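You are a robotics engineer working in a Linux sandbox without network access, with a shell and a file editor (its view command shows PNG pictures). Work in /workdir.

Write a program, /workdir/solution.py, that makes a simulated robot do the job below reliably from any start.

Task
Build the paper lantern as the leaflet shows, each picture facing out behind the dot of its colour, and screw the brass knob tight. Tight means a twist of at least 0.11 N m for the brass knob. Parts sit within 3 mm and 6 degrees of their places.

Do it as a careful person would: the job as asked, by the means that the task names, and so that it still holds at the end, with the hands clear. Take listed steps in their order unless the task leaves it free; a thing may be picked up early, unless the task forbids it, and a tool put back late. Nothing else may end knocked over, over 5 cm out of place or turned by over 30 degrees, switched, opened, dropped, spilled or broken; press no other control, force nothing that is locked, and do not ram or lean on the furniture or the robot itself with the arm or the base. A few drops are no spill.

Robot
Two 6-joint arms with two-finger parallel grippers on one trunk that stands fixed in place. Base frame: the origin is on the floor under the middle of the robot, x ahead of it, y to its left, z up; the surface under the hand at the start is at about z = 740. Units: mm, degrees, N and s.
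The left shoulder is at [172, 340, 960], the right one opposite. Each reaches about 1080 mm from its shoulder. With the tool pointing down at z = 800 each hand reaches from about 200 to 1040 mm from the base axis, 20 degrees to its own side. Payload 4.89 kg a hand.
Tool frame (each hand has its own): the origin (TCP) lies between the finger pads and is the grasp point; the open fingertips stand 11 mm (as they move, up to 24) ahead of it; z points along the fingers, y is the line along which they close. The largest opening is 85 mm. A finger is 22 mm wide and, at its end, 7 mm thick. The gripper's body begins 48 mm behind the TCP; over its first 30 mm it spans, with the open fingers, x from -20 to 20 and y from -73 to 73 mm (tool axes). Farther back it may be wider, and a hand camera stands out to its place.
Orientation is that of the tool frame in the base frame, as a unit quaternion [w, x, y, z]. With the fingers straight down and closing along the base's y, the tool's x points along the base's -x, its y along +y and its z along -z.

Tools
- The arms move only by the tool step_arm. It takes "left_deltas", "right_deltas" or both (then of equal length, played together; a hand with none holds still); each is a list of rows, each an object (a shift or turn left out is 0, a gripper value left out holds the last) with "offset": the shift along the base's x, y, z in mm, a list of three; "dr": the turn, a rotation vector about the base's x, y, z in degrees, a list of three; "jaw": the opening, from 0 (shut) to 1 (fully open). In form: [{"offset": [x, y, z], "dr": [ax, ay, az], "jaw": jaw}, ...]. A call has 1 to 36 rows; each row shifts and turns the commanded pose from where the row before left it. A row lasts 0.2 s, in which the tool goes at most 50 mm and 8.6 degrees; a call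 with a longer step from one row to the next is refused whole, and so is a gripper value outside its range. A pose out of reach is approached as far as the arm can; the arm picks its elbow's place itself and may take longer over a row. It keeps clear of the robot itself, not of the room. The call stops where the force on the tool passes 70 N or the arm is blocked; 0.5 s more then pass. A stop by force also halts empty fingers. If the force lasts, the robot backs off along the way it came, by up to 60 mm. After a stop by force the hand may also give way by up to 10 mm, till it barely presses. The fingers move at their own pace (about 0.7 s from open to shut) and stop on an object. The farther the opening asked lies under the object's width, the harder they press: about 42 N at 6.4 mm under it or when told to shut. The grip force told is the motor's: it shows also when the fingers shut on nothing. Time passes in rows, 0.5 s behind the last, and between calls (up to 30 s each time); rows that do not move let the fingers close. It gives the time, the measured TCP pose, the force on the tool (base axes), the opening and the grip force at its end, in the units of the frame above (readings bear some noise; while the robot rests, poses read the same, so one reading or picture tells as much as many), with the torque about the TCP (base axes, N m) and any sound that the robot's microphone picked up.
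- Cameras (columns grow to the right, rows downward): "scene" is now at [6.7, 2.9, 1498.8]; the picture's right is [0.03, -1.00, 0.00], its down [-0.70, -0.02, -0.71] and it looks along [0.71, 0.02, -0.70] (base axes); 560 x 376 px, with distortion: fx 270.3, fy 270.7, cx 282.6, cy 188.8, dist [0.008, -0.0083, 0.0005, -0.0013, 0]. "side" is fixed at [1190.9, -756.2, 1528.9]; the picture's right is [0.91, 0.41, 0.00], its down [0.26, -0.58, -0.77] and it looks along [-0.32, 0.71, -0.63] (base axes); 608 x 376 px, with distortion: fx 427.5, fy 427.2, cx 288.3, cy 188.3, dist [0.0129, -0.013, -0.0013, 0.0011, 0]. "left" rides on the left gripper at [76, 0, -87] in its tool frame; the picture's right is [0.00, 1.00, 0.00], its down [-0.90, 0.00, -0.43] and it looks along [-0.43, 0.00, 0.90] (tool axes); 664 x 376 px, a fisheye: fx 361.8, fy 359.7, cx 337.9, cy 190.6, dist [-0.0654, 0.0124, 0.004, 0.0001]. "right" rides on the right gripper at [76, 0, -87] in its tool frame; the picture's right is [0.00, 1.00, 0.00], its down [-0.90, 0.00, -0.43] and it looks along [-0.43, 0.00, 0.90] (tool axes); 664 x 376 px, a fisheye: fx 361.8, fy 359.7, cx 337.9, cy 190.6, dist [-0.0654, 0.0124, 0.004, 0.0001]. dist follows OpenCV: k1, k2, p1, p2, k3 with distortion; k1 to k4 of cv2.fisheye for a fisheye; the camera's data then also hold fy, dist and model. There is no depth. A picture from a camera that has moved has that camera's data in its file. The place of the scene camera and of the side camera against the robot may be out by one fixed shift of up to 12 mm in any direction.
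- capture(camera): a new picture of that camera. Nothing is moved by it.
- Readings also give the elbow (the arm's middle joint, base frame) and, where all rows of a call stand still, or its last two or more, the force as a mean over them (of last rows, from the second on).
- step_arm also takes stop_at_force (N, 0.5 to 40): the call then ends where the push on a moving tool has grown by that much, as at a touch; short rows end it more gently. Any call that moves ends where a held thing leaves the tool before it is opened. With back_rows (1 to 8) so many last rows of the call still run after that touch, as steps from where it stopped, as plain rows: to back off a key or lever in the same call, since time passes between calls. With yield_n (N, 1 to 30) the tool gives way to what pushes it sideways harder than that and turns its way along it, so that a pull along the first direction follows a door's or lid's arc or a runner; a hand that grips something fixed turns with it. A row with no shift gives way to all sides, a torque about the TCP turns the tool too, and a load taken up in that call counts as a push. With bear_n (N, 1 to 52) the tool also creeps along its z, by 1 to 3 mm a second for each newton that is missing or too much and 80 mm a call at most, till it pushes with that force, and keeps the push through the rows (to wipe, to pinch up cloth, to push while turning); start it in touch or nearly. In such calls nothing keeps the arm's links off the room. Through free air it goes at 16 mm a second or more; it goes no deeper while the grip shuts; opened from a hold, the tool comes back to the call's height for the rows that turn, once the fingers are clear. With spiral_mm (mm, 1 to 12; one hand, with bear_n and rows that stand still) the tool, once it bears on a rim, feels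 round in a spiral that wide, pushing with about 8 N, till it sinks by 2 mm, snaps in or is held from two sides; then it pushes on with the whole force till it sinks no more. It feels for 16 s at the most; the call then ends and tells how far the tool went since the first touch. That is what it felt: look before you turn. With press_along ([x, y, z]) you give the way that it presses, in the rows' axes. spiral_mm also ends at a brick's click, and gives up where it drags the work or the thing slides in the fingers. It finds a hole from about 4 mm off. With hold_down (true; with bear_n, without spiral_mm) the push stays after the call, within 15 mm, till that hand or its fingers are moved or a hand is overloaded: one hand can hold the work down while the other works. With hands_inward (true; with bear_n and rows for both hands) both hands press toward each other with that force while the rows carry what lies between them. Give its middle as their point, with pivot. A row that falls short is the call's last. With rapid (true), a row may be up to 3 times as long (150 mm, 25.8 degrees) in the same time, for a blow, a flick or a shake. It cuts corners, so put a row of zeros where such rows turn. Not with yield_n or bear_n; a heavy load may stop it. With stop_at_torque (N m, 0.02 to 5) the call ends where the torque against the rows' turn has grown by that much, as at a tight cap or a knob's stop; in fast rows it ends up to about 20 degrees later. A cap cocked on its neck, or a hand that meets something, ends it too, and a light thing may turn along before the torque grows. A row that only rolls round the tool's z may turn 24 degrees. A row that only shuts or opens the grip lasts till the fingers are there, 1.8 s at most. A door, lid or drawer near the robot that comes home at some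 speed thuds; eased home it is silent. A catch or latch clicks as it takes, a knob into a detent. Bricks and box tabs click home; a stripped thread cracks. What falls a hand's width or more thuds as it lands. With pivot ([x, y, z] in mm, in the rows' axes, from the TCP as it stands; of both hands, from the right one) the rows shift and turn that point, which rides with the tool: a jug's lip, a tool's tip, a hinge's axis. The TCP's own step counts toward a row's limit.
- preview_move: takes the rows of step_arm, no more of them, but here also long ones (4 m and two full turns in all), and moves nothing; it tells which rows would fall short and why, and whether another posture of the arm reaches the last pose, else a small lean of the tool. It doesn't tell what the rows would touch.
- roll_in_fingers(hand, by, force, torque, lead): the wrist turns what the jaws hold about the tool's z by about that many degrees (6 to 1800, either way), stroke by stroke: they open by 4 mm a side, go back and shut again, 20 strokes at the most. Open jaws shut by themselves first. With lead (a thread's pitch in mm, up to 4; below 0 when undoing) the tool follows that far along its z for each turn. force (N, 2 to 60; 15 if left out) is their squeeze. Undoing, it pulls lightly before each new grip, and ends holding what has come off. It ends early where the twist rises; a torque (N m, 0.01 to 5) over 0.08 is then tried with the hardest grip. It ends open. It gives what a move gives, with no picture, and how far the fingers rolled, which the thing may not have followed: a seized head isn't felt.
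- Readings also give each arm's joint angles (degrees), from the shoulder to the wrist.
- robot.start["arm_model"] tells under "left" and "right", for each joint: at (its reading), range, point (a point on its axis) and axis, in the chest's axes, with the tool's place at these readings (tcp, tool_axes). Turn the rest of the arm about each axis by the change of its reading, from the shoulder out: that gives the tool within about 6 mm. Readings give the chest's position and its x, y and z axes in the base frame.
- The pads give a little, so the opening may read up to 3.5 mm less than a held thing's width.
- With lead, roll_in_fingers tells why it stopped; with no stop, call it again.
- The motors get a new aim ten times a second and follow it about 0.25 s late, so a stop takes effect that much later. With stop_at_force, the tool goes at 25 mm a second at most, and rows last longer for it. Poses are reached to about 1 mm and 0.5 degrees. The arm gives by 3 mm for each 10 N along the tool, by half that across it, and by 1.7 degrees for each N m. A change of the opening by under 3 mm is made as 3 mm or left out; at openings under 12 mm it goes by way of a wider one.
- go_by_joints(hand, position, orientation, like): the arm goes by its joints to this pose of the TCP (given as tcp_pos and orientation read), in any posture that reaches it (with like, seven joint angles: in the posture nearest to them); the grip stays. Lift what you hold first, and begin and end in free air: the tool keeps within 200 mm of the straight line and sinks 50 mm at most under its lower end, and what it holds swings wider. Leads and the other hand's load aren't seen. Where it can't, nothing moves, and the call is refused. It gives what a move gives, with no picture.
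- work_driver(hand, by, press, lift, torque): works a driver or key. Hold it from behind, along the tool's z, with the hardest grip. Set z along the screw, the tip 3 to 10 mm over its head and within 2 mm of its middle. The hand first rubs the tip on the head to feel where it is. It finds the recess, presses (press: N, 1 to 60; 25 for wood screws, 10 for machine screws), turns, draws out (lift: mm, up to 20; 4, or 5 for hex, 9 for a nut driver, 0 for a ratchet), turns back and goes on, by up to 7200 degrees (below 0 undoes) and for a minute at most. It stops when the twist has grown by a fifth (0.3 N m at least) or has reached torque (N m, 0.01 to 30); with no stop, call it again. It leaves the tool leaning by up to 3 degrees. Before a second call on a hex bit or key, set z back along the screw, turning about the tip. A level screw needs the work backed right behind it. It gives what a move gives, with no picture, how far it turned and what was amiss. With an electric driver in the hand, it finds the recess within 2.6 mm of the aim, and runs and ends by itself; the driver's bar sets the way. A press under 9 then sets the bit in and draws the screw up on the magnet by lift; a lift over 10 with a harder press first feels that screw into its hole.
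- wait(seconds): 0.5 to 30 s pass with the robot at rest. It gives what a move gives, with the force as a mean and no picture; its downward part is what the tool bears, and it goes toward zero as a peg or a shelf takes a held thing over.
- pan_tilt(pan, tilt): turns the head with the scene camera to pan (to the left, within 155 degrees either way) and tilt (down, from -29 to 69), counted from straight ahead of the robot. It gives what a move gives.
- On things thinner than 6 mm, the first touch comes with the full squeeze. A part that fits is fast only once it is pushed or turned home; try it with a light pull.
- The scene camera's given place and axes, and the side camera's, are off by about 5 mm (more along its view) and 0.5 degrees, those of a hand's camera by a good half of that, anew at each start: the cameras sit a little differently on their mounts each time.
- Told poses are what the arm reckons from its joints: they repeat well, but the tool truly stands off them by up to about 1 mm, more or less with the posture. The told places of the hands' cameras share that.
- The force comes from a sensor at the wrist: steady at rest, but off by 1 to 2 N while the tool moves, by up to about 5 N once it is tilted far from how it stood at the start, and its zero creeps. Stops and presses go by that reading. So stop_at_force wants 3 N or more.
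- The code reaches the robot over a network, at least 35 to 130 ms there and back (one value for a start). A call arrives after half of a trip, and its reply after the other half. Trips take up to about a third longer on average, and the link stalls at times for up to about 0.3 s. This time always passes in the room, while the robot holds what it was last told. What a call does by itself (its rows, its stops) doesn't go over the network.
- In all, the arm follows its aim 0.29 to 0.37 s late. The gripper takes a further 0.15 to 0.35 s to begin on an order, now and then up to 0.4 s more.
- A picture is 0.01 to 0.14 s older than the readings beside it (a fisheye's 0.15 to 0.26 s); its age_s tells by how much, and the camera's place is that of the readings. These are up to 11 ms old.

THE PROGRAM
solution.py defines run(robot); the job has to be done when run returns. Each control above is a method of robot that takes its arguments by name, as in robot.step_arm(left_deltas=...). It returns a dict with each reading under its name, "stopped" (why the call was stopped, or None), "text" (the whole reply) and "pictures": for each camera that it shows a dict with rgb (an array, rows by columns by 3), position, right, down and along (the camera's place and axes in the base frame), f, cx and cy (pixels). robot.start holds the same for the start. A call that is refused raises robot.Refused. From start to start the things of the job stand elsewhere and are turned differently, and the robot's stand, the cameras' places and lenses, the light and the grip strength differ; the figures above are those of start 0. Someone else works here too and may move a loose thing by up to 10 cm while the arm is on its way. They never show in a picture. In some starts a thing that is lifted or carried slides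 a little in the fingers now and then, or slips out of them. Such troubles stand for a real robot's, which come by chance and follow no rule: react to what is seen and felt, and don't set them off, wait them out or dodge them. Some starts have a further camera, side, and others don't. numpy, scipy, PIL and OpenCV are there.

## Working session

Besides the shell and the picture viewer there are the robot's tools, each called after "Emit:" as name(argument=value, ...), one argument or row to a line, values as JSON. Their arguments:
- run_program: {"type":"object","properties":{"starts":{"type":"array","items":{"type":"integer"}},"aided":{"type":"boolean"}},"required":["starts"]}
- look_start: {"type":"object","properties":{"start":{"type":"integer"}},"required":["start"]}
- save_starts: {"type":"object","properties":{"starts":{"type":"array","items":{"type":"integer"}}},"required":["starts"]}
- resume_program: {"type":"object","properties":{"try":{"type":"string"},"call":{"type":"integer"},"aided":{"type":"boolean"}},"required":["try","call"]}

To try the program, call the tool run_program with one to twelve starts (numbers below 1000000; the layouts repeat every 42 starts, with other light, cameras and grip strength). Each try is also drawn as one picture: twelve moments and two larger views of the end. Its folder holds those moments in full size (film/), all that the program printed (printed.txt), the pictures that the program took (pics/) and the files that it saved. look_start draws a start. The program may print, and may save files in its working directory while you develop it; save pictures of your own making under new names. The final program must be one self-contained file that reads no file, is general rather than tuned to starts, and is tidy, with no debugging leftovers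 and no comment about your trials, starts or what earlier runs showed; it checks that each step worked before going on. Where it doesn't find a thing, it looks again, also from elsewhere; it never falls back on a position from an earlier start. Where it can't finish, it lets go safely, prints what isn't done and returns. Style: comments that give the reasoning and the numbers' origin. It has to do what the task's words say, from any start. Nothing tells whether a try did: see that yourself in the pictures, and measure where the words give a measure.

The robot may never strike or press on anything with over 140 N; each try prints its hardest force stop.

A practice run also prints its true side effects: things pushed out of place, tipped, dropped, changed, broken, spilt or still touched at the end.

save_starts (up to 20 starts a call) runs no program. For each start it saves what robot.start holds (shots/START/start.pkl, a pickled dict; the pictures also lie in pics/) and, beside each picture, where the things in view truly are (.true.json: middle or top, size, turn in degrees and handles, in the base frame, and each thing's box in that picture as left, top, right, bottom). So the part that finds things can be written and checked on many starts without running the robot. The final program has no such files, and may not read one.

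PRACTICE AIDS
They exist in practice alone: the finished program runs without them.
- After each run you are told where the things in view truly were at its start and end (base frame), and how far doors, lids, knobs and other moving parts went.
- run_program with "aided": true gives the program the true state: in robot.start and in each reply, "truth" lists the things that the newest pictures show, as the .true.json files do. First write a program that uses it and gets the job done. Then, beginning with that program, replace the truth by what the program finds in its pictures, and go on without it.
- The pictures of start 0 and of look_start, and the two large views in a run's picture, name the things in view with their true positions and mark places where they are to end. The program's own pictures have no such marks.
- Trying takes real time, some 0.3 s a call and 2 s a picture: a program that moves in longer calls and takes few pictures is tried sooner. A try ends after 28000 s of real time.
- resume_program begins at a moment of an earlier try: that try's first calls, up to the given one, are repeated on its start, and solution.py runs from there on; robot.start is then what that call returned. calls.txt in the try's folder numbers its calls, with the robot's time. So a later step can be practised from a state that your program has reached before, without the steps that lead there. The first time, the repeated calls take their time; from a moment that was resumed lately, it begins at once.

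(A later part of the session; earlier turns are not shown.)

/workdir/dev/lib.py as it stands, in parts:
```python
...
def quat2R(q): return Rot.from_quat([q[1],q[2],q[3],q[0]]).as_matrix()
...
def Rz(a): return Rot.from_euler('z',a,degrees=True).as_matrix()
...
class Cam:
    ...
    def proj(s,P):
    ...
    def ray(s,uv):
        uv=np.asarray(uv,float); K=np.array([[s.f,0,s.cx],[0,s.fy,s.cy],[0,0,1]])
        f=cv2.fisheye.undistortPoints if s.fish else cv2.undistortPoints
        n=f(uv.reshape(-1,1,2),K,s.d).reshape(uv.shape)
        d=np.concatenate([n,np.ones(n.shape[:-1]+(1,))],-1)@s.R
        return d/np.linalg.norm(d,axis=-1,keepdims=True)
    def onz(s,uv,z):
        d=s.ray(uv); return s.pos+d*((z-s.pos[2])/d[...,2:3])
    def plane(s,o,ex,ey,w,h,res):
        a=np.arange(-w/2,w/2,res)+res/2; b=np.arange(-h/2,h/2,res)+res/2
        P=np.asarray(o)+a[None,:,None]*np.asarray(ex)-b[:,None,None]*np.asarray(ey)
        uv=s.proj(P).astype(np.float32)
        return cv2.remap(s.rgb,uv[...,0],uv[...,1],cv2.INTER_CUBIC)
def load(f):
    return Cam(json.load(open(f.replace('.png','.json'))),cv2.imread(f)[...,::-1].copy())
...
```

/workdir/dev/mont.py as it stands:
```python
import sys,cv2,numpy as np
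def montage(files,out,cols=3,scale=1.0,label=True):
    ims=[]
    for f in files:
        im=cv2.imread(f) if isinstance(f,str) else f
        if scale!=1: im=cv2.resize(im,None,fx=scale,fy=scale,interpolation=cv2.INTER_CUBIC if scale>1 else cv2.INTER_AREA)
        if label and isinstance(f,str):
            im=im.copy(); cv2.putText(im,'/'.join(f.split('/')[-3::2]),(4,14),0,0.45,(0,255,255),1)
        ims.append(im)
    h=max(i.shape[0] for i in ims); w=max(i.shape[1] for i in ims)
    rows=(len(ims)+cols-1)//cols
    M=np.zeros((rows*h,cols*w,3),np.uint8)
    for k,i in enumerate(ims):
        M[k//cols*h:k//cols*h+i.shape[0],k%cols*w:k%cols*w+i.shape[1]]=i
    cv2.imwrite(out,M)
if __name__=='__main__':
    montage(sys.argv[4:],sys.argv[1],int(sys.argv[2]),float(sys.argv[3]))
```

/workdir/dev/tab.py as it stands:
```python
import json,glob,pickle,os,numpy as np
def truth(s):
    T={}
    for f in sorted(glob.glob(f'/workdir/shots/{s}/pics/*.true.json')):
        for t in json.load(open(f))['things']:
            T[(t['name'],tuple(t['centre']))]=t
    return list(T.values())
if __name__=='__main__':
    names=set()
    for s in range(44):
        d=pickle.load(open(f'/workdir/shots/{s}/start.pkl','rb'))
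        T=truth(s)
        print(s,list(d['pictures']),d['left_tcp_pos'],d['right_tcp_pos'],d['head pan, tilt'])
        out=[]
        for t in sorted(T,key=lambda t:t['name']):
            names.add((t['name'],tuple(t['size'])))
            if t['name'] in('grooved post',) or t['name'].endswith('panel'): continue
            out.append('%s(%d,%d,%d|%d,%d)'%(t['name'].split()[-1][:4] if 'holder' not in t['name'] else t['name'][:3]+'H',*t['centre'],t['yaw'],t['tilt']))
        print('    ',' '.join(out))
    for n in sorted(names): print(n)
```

View /tmp/m.png

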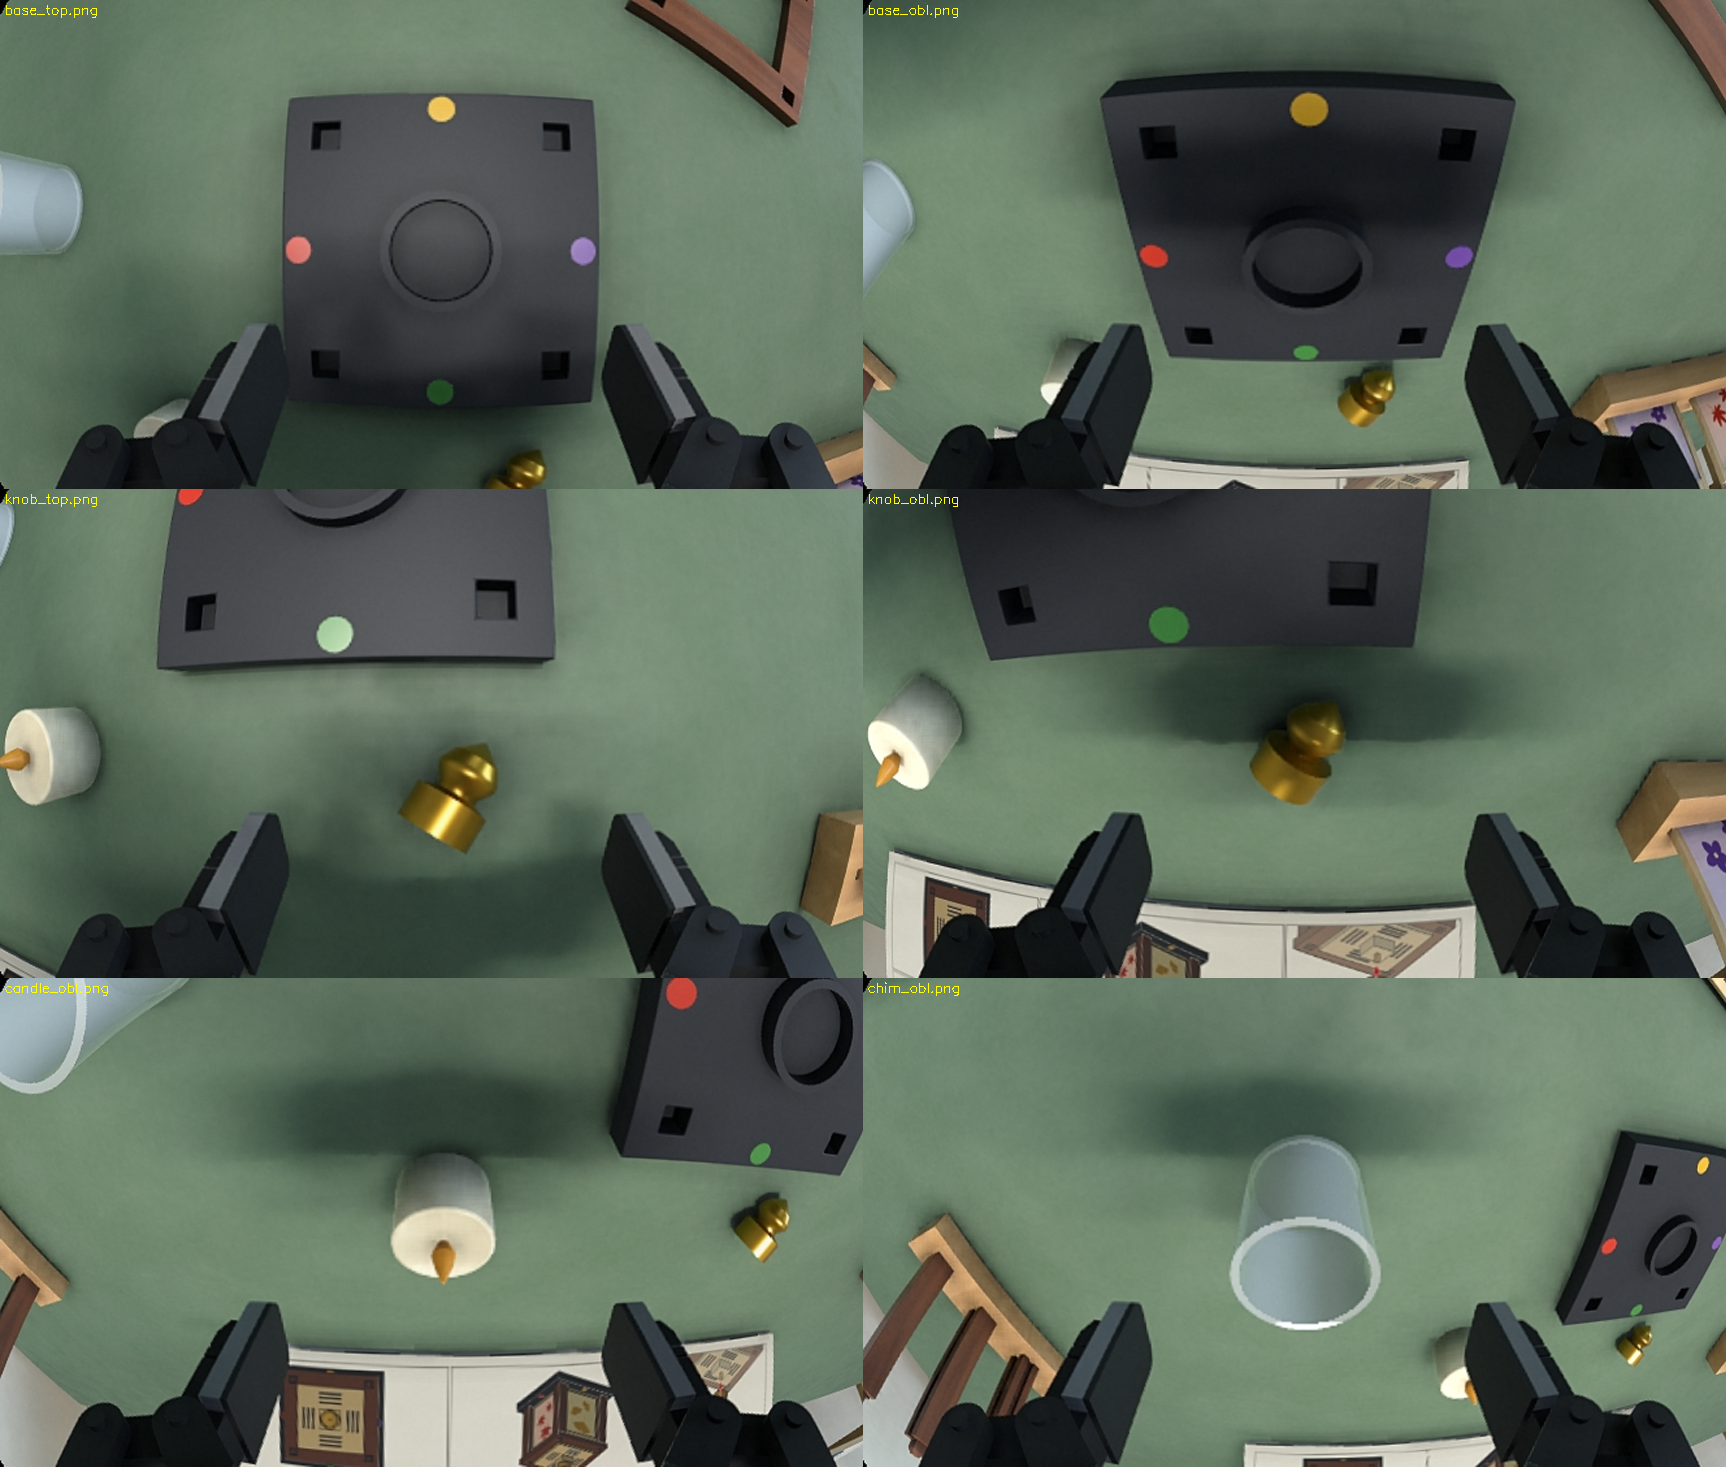

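```bash
cd /workdir/runs/006_start10; python3 /workdir/dev/mont.py /tmp/m.png 2 1.3 posts_top.png posts_obl.png lid_top.png lid_obl.png frame_top.png frame_obl.png pan_top.png pan_back.png
```

```text
(no output)
```

View /tmp/m.png

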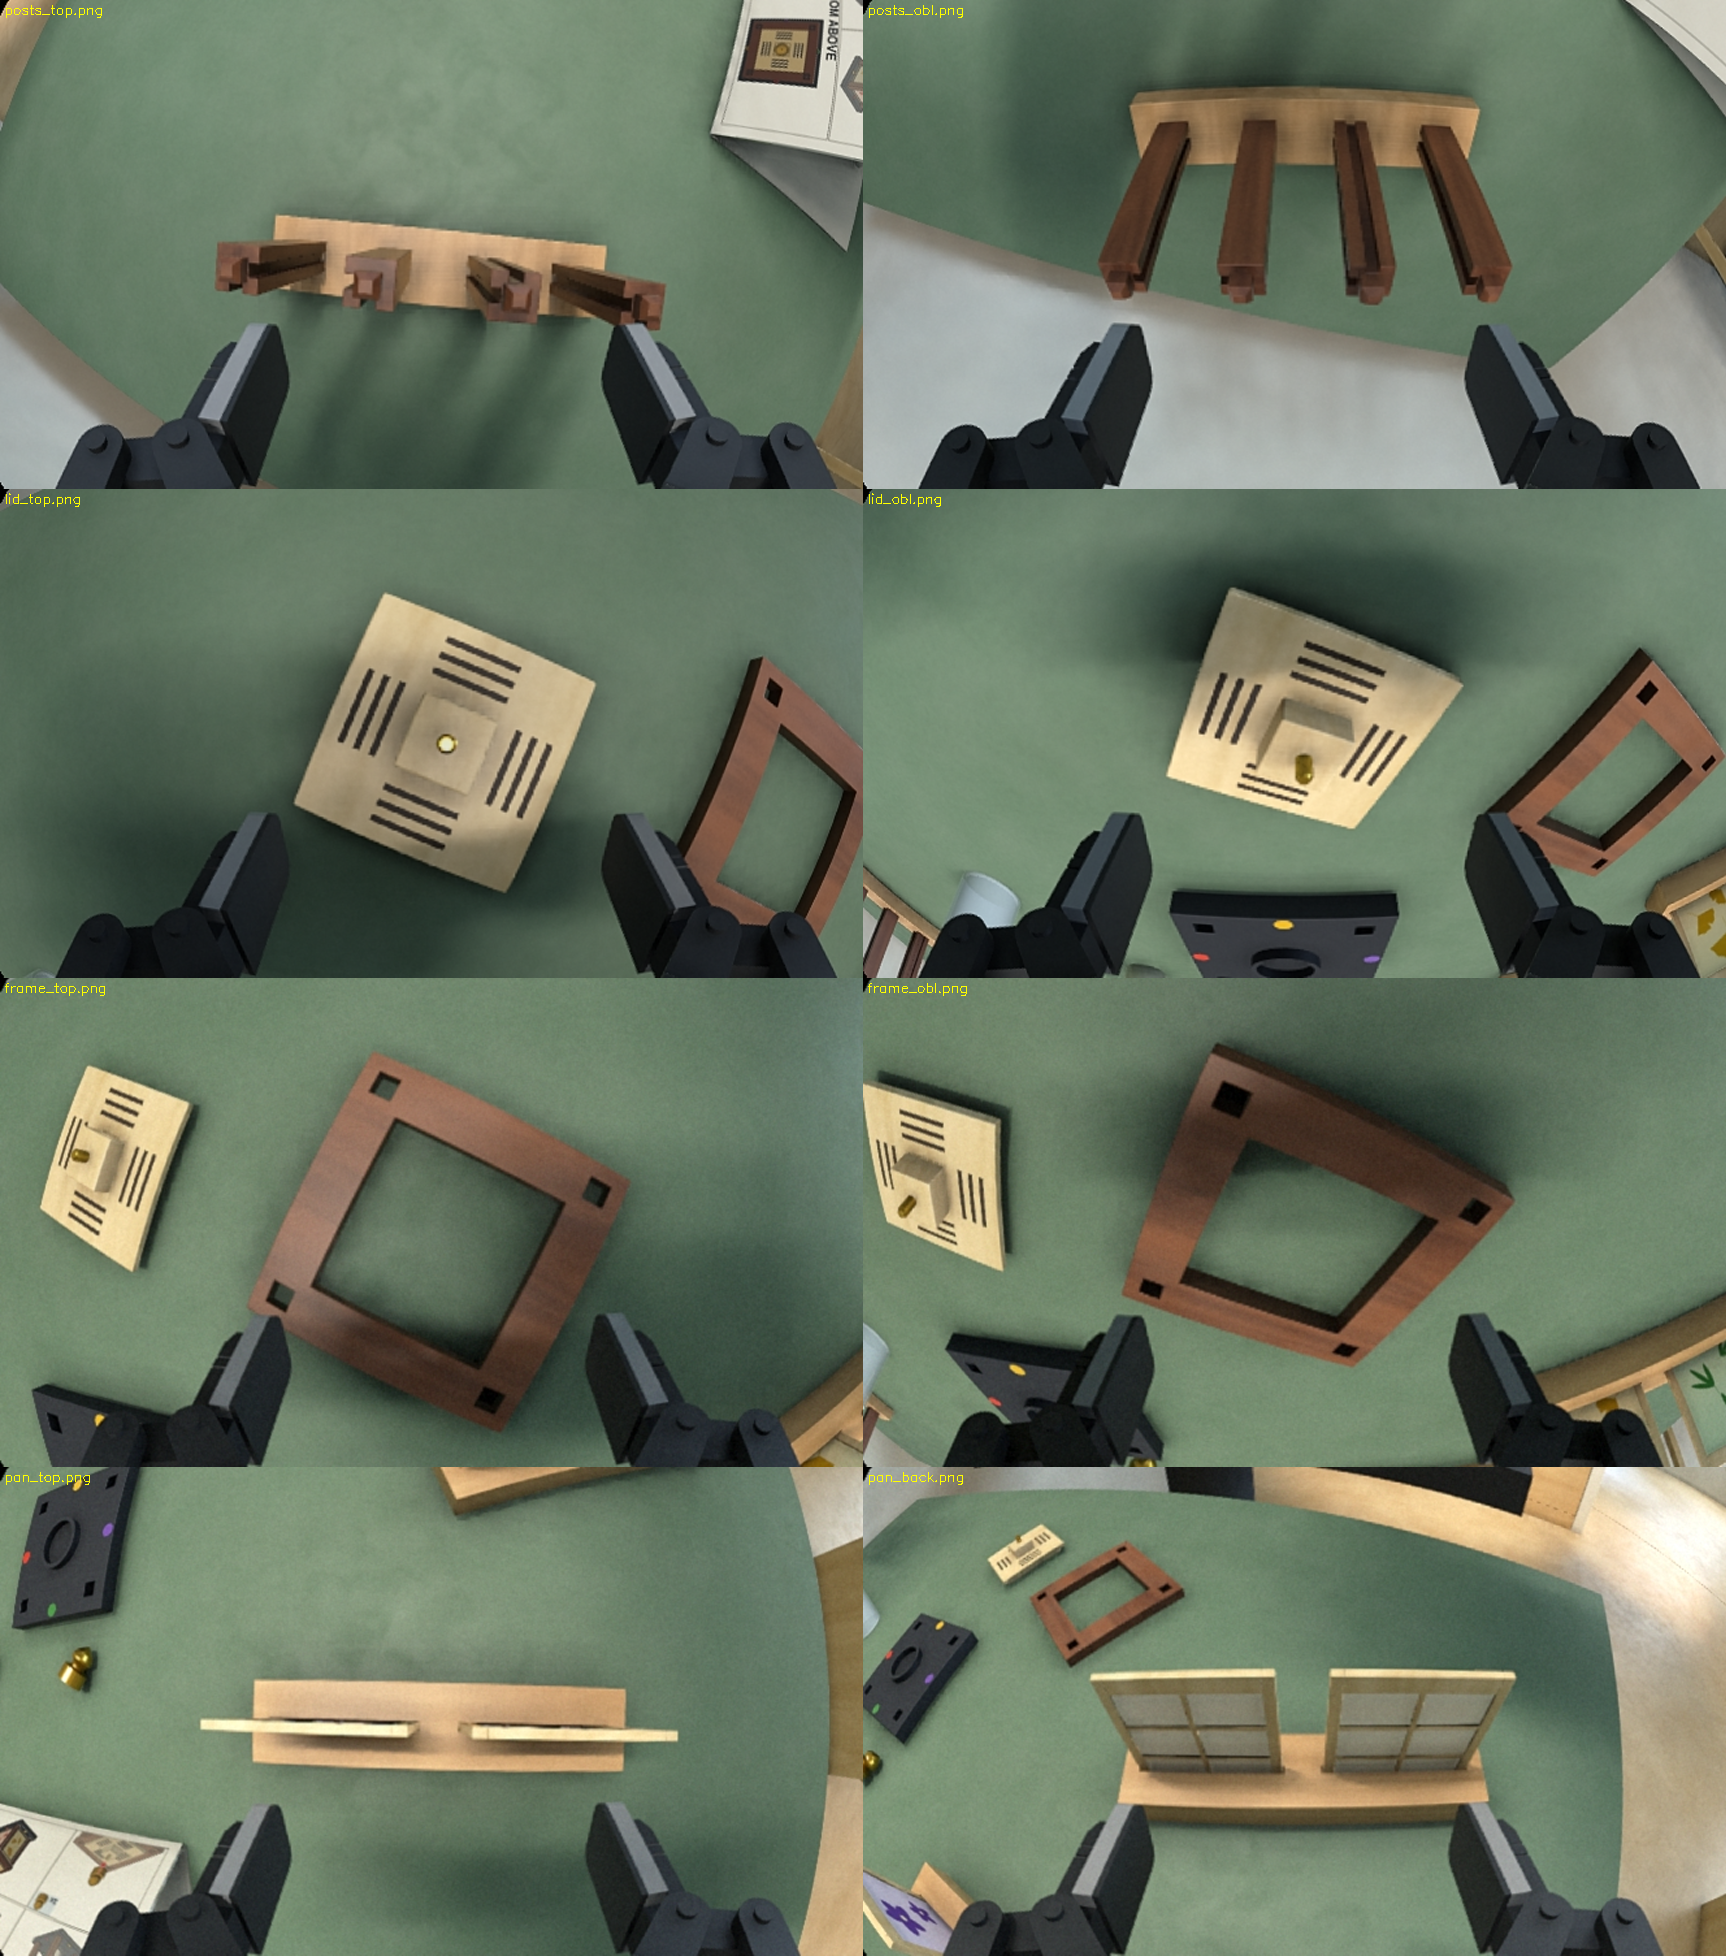

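```bash
cd /workdir/runs/006_start10; cat > /workdir/dev/rect1.py <<'E'
import sys; sys.path.insert(0,'/workdir/dev')
from lib import *
from mont import montage
def grid(im,w,h,res,step=10):
    im=im[...,::-1].copy()
    for k in np.arange(-(w//2//step)*step,w/2,step):
        x=int(round((k+w/2)/res-.5)); cv2.line(im,(x,0),(x,8),(0,255,255),1); cv2.putText(im,str(int(k)),(x-8,20),0,.3,(0,255,255),1)
        im[::6,x]=(0,255,255)
    for k in np.arange(-(h//2//step)*step,h/2,step):
        y=min(int(round((h/2-k)/res-.5)),im.shape[0]-1); cv2.putText(im,str(int(k)),(0,y+3),0,.3,(0,255,255),1); im[y,::6]=(0,255,255)
    return im
def top(f,c,yaw,w,h,res,step=10,gain=1):
    C=load(f); R=Rz(yaw); return grid(np.clip(C.plane(c,R[:,0],R[:,1],w,h,res)*float(gain),0,255).astype(np.uint8),w,h,res,step)
if __name__=='__main__':
    ims=[top('base_top.png',[650,0,758],-90,150,150,.25,gain=1.8),top('frame_top.png',[496,177,751],-117,150,150,.25),top('lid_top.png',[454,11,750],-23,100,100,1/6),
     top('posts_top.png',[715,-459,869],-160,50,50,1/12,5,1.8),top('posts_top.png',[763,-442,869],110,50,50,1/12,5,1.8),top('knob_top.png',[756,37,751],112,50,50,1/12,5)]
    montage(ims,'/tmp/m.png',3)
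E
python3 /workdir/dev/rect1.py
```

```text
(no output)
```

View /tmp/m.png

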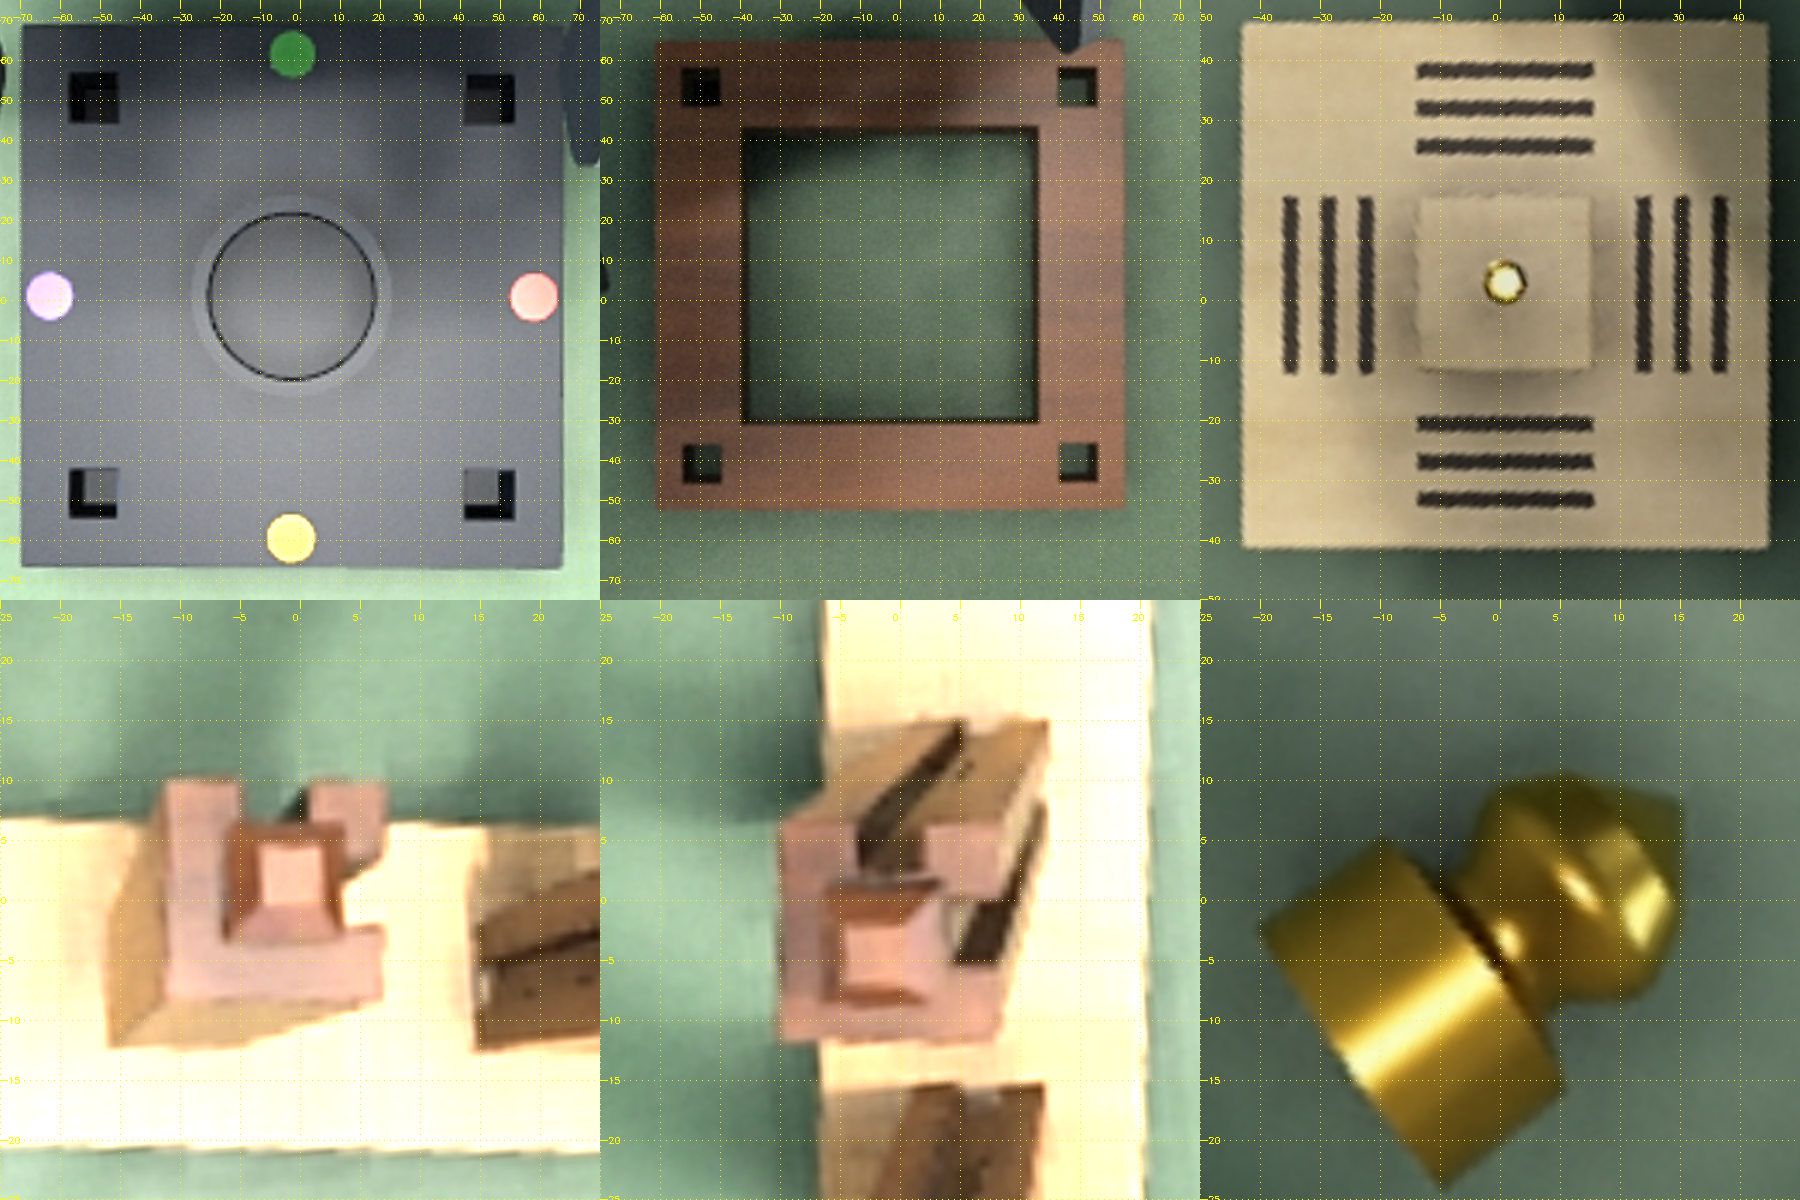

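```bash
cd /workdir; cat > dev/kin0.py <<'E'
import sys; sys.path.insert(0,'/workdir/dev')
from lib import *
np.set_printoptions(precision=1,suppress=True,linewidth=150)
def fk(m,q):
    R=np.eye(3); t=np.zeros(3); pts=[];ax=[]
    for i in range(7):
        p=np.array(m['point'][i]); a=np.array(m['axis'][i])
        pts.append(R@p+t); ax.append(R@a)
        if i==2: continue
        Ri=Rot.from_rotvec(a/np.linalg.norm(a)*np.radians(q[i]-m['at'][i])).as_matrix()
        t=t+R@(p-Ri@p); R=R@Ri
    return R@np.array(m['tcp'])+t,R@np.array(m['tool_axes']).T,np.array(pts),np.array(ax)
S=[pickle.load(open(f'shots/{s}/start.pkl','rb')) for s in range(44)]
for s in (0,1,5):
  for h in('left','right'):
    p,R,pts,ax=fk(S[s]['arm_model'][h],[0]*7); print(h,p,R.round(3).tolist()); print(np.c_[pts,ax].round(2).tolist())
for h in('left','right'):
    e=[fk(S[0]['arm_model'][h],d[h+'_joint angles'])[0]+d['chest position']-d[h+'_tcp_pos'] for d in S]
    print(np.abs(e).max(0))
for k in('f','cx','cy'): print(k,[(min(d['pictures'][c][k] for d in S),max(d['pictures'][c][k] for d in S)) for c in('scene','left','right','side')])
print({d['pictures']['left']['rgb'].shape for d in S},{d['pictures']['scene']['rgb'].shape for d in S})
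for h in('left','right'):
  m=[];r=[]
  for d in S:
    R=quat2R(d[h+'_orientation']); C=Cam(d['pictures'][h]); m.append(R.T@(C.pos-d[h+'_tcp_pos'])); r.append(Rot.from_matrix(R.T@C.R.T).as_euler('xyz',degrees=True))
  print(np.mean(m,0),np.std(m,0).round(2).tolist(),np.mean(r,0),np.std(r,0).round(2).tolist())
print(np.array([d['chest position'] for d in S]).std(0))
E
python3 dev/kin0.py
cat > dev/top0.py <<'E'
import sys; sys.path.insert(0,'/workdir/dev')
from lib import *
from rect1 import grid
from mont import montage
ims=[]
for s in (0,10,30,24):
    C=load(f'shots/{s}/pics/000_scene.png')
    ims.append(grid(C.plane([700,0,740],[0,-1,0],[1,0,0],2000,1100,2.5),2000,1100,2.5,100))
montage(ims,'/tmp/m.png',2)
E
python3 dev/top0.py
```

```text
left [160.   44.1 817. ] [[-1.0, 0.0, 0.0], [-0.0, 0.0, -1.0], [-0.0, -1.0, -0.0]]
[[60.0, 420.0, 0.0, 0.0, 0.0, -1.0], [60.01, 281.96, 0.0, -0.0, 1.0, 0.0], [60.01, 281.96, 0.0, 0.0, 0.0, 0.0], [60.02, 412.99, 424.93, -0.0, 1.0, -0.0], [60.02, 413.02, 816.92, 0.0, -1.0, -0.0], [60.02, 286.02, 816.92, 1.0, 0.0, 0.0], [160.03, 186.08, 816.98, -0.0, 1.0, 0.0]]
right [160. -44. 817.] [[-1.0, -0.0, -0.0], [-0.0, 0.0, 1.0], [-0.0, 1.0, -0.0]]
[[60.0, -420.0, 0.0, 0.0, 0.0, 1.0], [59.96, -281.97, 0.0, -0.0, 1.0, 0.0], [59.96, -281.97, 0.0, 0.0, 0.0, 0.0], [60.01, -413.06, 425.01, -0.0, 1.0, -0.0], [59.98, -413.03, 816.95, 0.0, -1.0, 0.0], [60.01, -286.07, 816.95, -1.0, -0.0, -0.0], [159.96, -186.1, 816.97, -0.0, 1.0, -0.0]]
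left [159.9  44.  816.9] [[-1.0, -0.0, -0.0], [0.0, 0.0, -1.0], [0.0, -1.0, -0.0]]
[[60.0, 420.0, 0.0, 0.0, 0.0, -1.0], [59.99, 282.01, 0.0, 0.0, 1.0, 0.0], [59.99, 282.01, 0.0, 0.0, 0.0, 0.0], [59.96, 413.0, 424.96, 0.0, 1.0, -0.0], [59.9, 412.96, 816.93, -0.0, -1.0, -0.0], [59.91, 286.04, 816.93, 1.0, -0.0, -0.0], [159.87, 185.98, 816.94, 0.0, 1.0, 0.0]]
right [160.1 -44.  817. ] [[-1.0, -0.0, -0.0], [-0.0, 0.0, 1.0], [-0.0, 1.0, -0.0]]
[[60.0, -420.0, 0.0, 0.0, 0.0, 1.0], [60.02, -281.95, 0.0, -0.0, 1.0, 0.0], [60.02, -281.95, -0.0, 0.0, 0.0, 0.0], [60.04, -413.02, 425.02, -0.0, 1.0, 0.0], [60.05, -413.06, 816.97, 0.0, -1.0, -0.0], [60.08, -286.04, 816.97, -1.0, -0.0, 0.0], [160.11, -185.96, 816.97, -0.0, 1.0, -0.0]]
left [160.   43.9 816.9] [[-1.0, 0.0, 0.0], [-0.0, 0.0, -1.0], [-0.0, -1.0, -0.0]]
[[60.0, 420.0, 0.0, 0.0, 0.0, -1.0], [60.05, 281.97, 0.0, -0.0, 1.0, 0.0], [60.05, 281.97, 0.0, 0.0, 0.0, 0.0], [60.02, 413.02, 424.97, -0.0, 1.0, 0.0], [59.97, 413.01, 816.92, 0.0, -1.0, -0.0], [59.95, 286.0, 816.92, 1.0, 0.0, 0.0], [160.03, 185.93, 816.96, -0.0, 1.0, 0.0]]
right [160.2 -43.9 816.9] [[-1.0, 0.0, -0.0], [-0.0, 0.0, 1.0], [0.0, 1.0, -0.0]]
[[60.0, -420.0, 0.0, 0.0, 0.0, 1.0], [60.01, -281.96, 0.0, -0.0, 1.0, 0.0], [60.01, -281.96, 0.0, 0.0, 0.0, 0.0], [60.05, -412.98, 425.0, -0.0, 1.0, 0.0], [60.1, -412.99, 816.96, 0.0, -1.0, 0.0], [60.11, -285.98, 816.96, -1.0, -0.0, 0.0], [160.12, -186.0, 816.95, -0.0, 1.0, -0.0]]
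[0.6 0.7 0.6]
[0.7 0.7 1. ]
f [(221.4, 290.0), (361.8, 361.8), (361.8, 361.8), (311.5, 525.1)]
cx [(282.6, 282.6), (337.9, 337.9), (337.9, 337.9), (288.3, 288.3)]
cy [(188.8, 188.8), (190.6, 190.6), (190.6, 190.6), (188.3, 188.3)]
{(376, 664, 3)} {(376, 560, 3)}
[ 76.1   0.  -86.3] [0.17, 0.2, 0.14] [-25.5  -0.   90. ] [0.05, 0.04, 0.04]
[ 76.6   0.6 -87.2] [0.38, 0.15, 0.44] [-25.5  -0.   90. ] [0.05, 0.05, 0.05]
[0.1 0.1 0.1]
```

View /tmp/m.png

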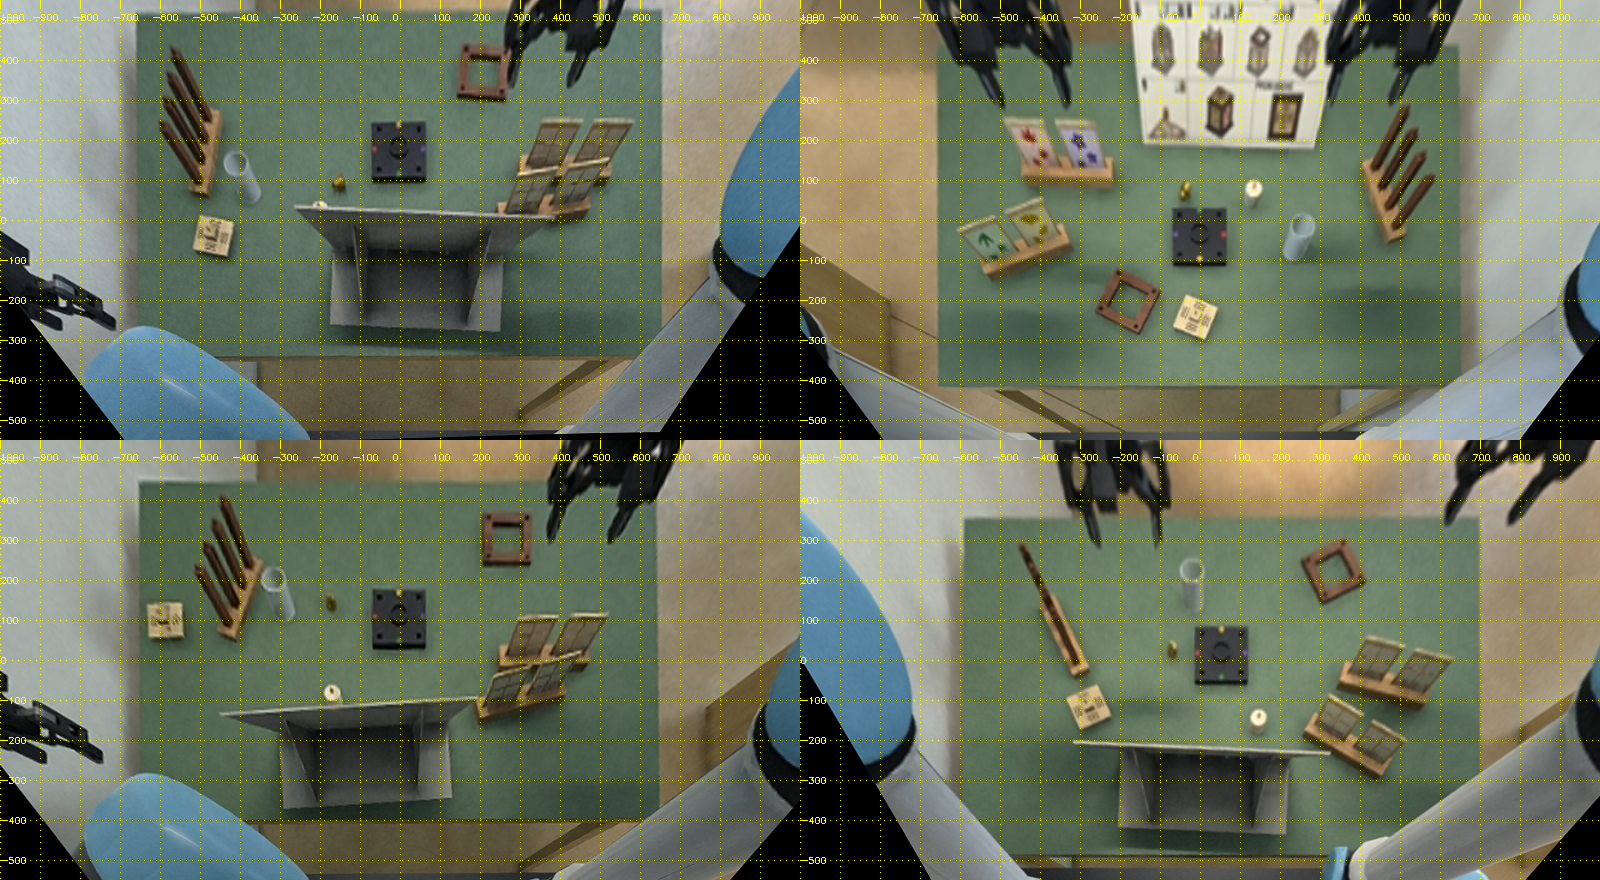

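```bash
cd /workdir; cat > dev/top1.py <<'E'
import sys; sys.path.insert(0,'/workdir/dev')
from lib import *
from rect1 import grid
from mont import montage
np.set_printoptions(precision=1,suppress=True,linewidth=150)
C=load('shots/0/pics/000_left.png')
print('floor/wall',C.onz([[393,20],[393,80],[392,140]],0)); print('table edge',C.onz([[446,168],[440,230],[425,340]],740))
# leaflet: corners seen in start 10
A=load('runs/005_start10/pics/003_right.png'); B=load('runs/005_start10/pics/008_right.png'); E=load('runs/005_start10/pics/006_right.png')
def tri(obs):
    M=np.zeros((3,3)); b=np.zeros(3)
    for C,uv in obs:
        d=C.ray(np.array(uv,float)/1.4); P=np.eye(3)-np.outer(d,d); M+=P; b+=P@C.pos
    return np.linalg.solve(M,b)
R=Rz(-91); c=np.array([977,-76,0])
for n,o in dict(bl=[(A,(321,60)),(B,(108,620-526))],br=[(A,(813,100)),(B,(591,592-526))],tl=[(A,(333,433)),(B,(133,933-526))],tr=[(A,(781,413)),(B,(573,963-526))]).items():
    print(n,R.T@(tri(o)-c))
from tab import truth
ims=[]
for s in (0,1,2,12):
    t=[t for t in truth(s) if t['name']=='leaflet'][0]; R=Rz(t['yaw']); c=np.array(t['centre'])*[1,1,0]
    for cam in('scene','side'):
        C=load(f'shots/{s}/pics/000_{cam}.png'); im=cv2.resize(C.rgb[...,::-1],None,fx=2,fy=2,interpolation=cv2.INTER_CUBIC)
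        for poly in ([[-210,-96,742],[210,-96,742],[210,37,1005],[-210,37,1005]],[[-210,-96,742],[210,-96,742],[210,96,742],[-210,96,742]]):
            uv=C.proj(np.array(poly)@R.T+c)*2+.5; cv2.polylines(im,[uv.round().astype(np.int32)],True,(0,0,255),1)
        m=C.proj(c+[0,0,870]).astype(int)*2
        ims.append(im[max(m[1]-200,0):m[1]+200,max(m[0]-220,0):m[0]+220])
montage(ims,'/tmp/m.png',4)
E
python3 dev/top1.py
```

```text
floor/wall [[186.9 692.6   0. ]
 [373.7 696.3   0. ]
 [565.7 700.8   0. ]]
table edge [[362.5 644.  740. ]
 [437.5 647.2 740. ]
 [628.2 658.4 740. ]]
bl [ 207.7 -103.9  747.8]
br [-212.3  -98.2  748.5]
tl [ 209.9   46.3 1008.5]
tr [-212.3   56.2 1009.6]
```

View /tmp/m.png

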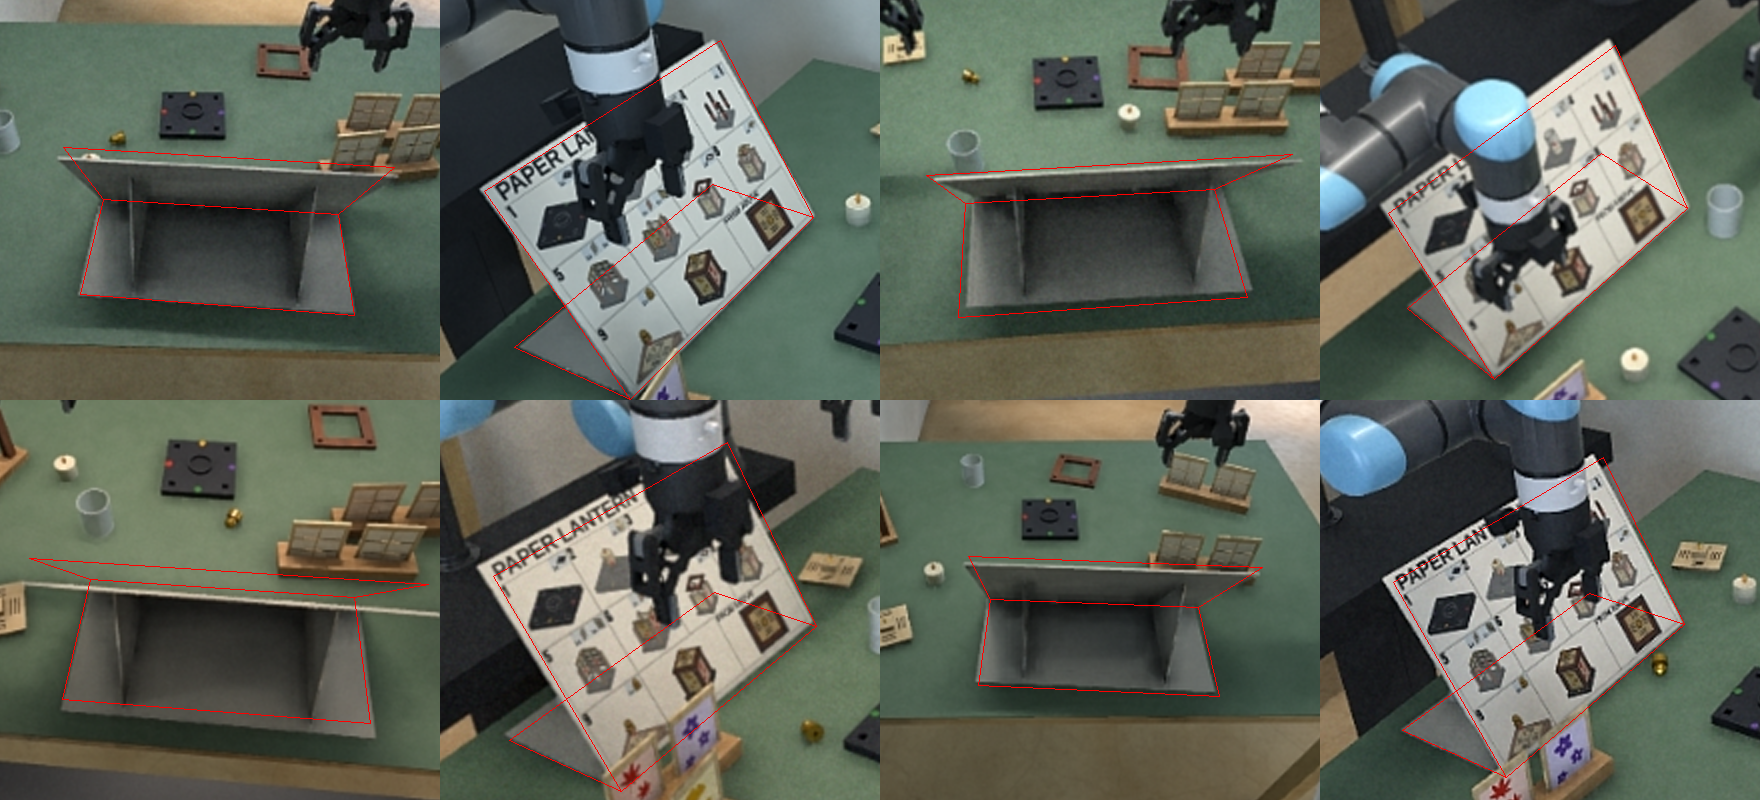

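```bash
cd /workdir; cat > dev/bases.py <<'E'
import sys; sys.path.insert(0,'/workdir/dev')
from lib import *
from mont import montage
from tab import truth
ims=[];out={}
for s in range(42):
    C=load(f'shots/{s}/pics/000_side.png')
    im=C.plane([750,0,758],[0,-1,0],[1,0,0],500,500,2.).astype(float)
    g=np.median(im.reshape(-1,3),0); n=im/g
    dark=((n[...,1]<0.75)&(n[...,2]>1.15*n[...,1])).astype(np.float32)
    sc=cv2.blur(dark,(60,60))*2-cv2.blur(dark,(85,85))*1.5; v,u=np.unravel_index(sc.argmax(),sc.shape)
    x,y=750+250-2*v,250-2*u; X,Y=round(x/50)*50,round(y/50)*50
    out[s]=(X,Y); print(s,(x,y),(X,Y),[t['centre'] for t in truth(s) if 'base' in t['name']],end=' | ')
    t=C.plane([X,Y,758],[0,-1,0],[1,0,0],170,170,1.2)[...,::-1].copy(); cv2.putText(t,str(s),(2,12),0,.4,(0,255,255)); ims.append(t)
json.dump(out,open('dev/bases.json','w'))
montage(ims,'/tmp/m.png',11)
E
python3 dev/bases.py
```

```text
0 (np.int64(850), np.int64(-6)) (850, 0) [] | 1 (np.int64(750), np.int64(-56)) (750, -50) [] | 2 (np.int64(696), np.int64(46)) (700, 50) [] | 3 (np.int64(746), np.int64(-118)) (750, -100) [] | 4 (np.int64(752), np.int64(-22)) (750, 0) [] | 5 (np.int64(804), np.int64(52)) (800, 50) [] | 6 (np.int64(762), np.int64(-110)) (750, -100) [] | 7 (np.int64(758), np.int64(-100)) (750, -100) [] | 8 (np.int64(810), np.int64(-100)) (800, -100) [] | 9 (np.int64(804), np.int64(-112)) (800, -100) [] | 10 (np.int64(656), np.int64(-12)) (650, 0) [[650.0, 0.0, 753.0]] | 11 (np.int64(848), np.int64(4)) (850, 0) [] | 12 (np.int64(856), np.int64(-64)) (850, -50) [] | 13 (np.int64(852), np.int64(-24)) (850, 0) [] | 14 (np.int64(694), np.int64(-46)) (700, -50) [] | 15 (np.int64(802), np.int64(-58)) (800, -50) [] | 16 (np.int64(750), np.int64(-100)) (750, -100) [] | 17 (np.int64(802),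 np.int64(-60)) (800, -50) [] | 18 (np.int64(858), np.int64(-16)) (850, 0) [] | 19 (np.int64(808), np.int64(-62)) (800, -50) [] | 20 (np.int64(756), np.int64(-56)) (750, -50) [] | 21 (np.int64(806), np.int64(-108)) (800, -100) [] | 22 (np.int64(748), np.int64(-2)) (750, 0) [] | 23 (np.int64(802), np.int64(54)) (800, 50) [] | 24 (np.int64(688), np.int64(-62)) (700, -50) [[700.0, -50.0, 753.0]] | 25 (np.int64(794), np.int64(-60)) (800, -50) [] | 26 (np.int64(850), np.int64(48)) (850, 50) [] | 27 (np.int64(864), np.int64(50)) (850, 50) [] | 28 (np.int64(796), np.int64(-8)) (800, 0) [] | 29 (np.int64(850), np.int64(-60)) (850, -50) [] | 30 (np.int64(790), np.int64(-12)) (800, 0) [[800.0, 0.0, 753.0]] | 31 (np.int64(852), np.int64(-4)) (850, 0) [] | 32 (np.int64(852), np.int64(-14)) (850, 0) [] | 33 (np.int64(802), np.int64(-68)) (800, -50) [] | 34 (np.int64(704), np.int64(-116)) (700, -100) [[700.0, -100.0, 753.0]] | 35 (np.int64(900), np.int64(-54)) (900, -50) [] | 36 (np.int64(718), np.int64(32)) (700, 50) [] | 37 (np.int64(800), np.int64(36)) (800, 50) [] | 38 (np.int64(744), np.int64(-4)) (750, 0) [] | 39 (np.int64(802), np.int64(-114)) (800, -100) [] | 40 (np.int64(890), np.int64(-102)) (900, -100) [] | 41 (np.int64(722), np.int64(-50)) (700, -50) [] | 
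```

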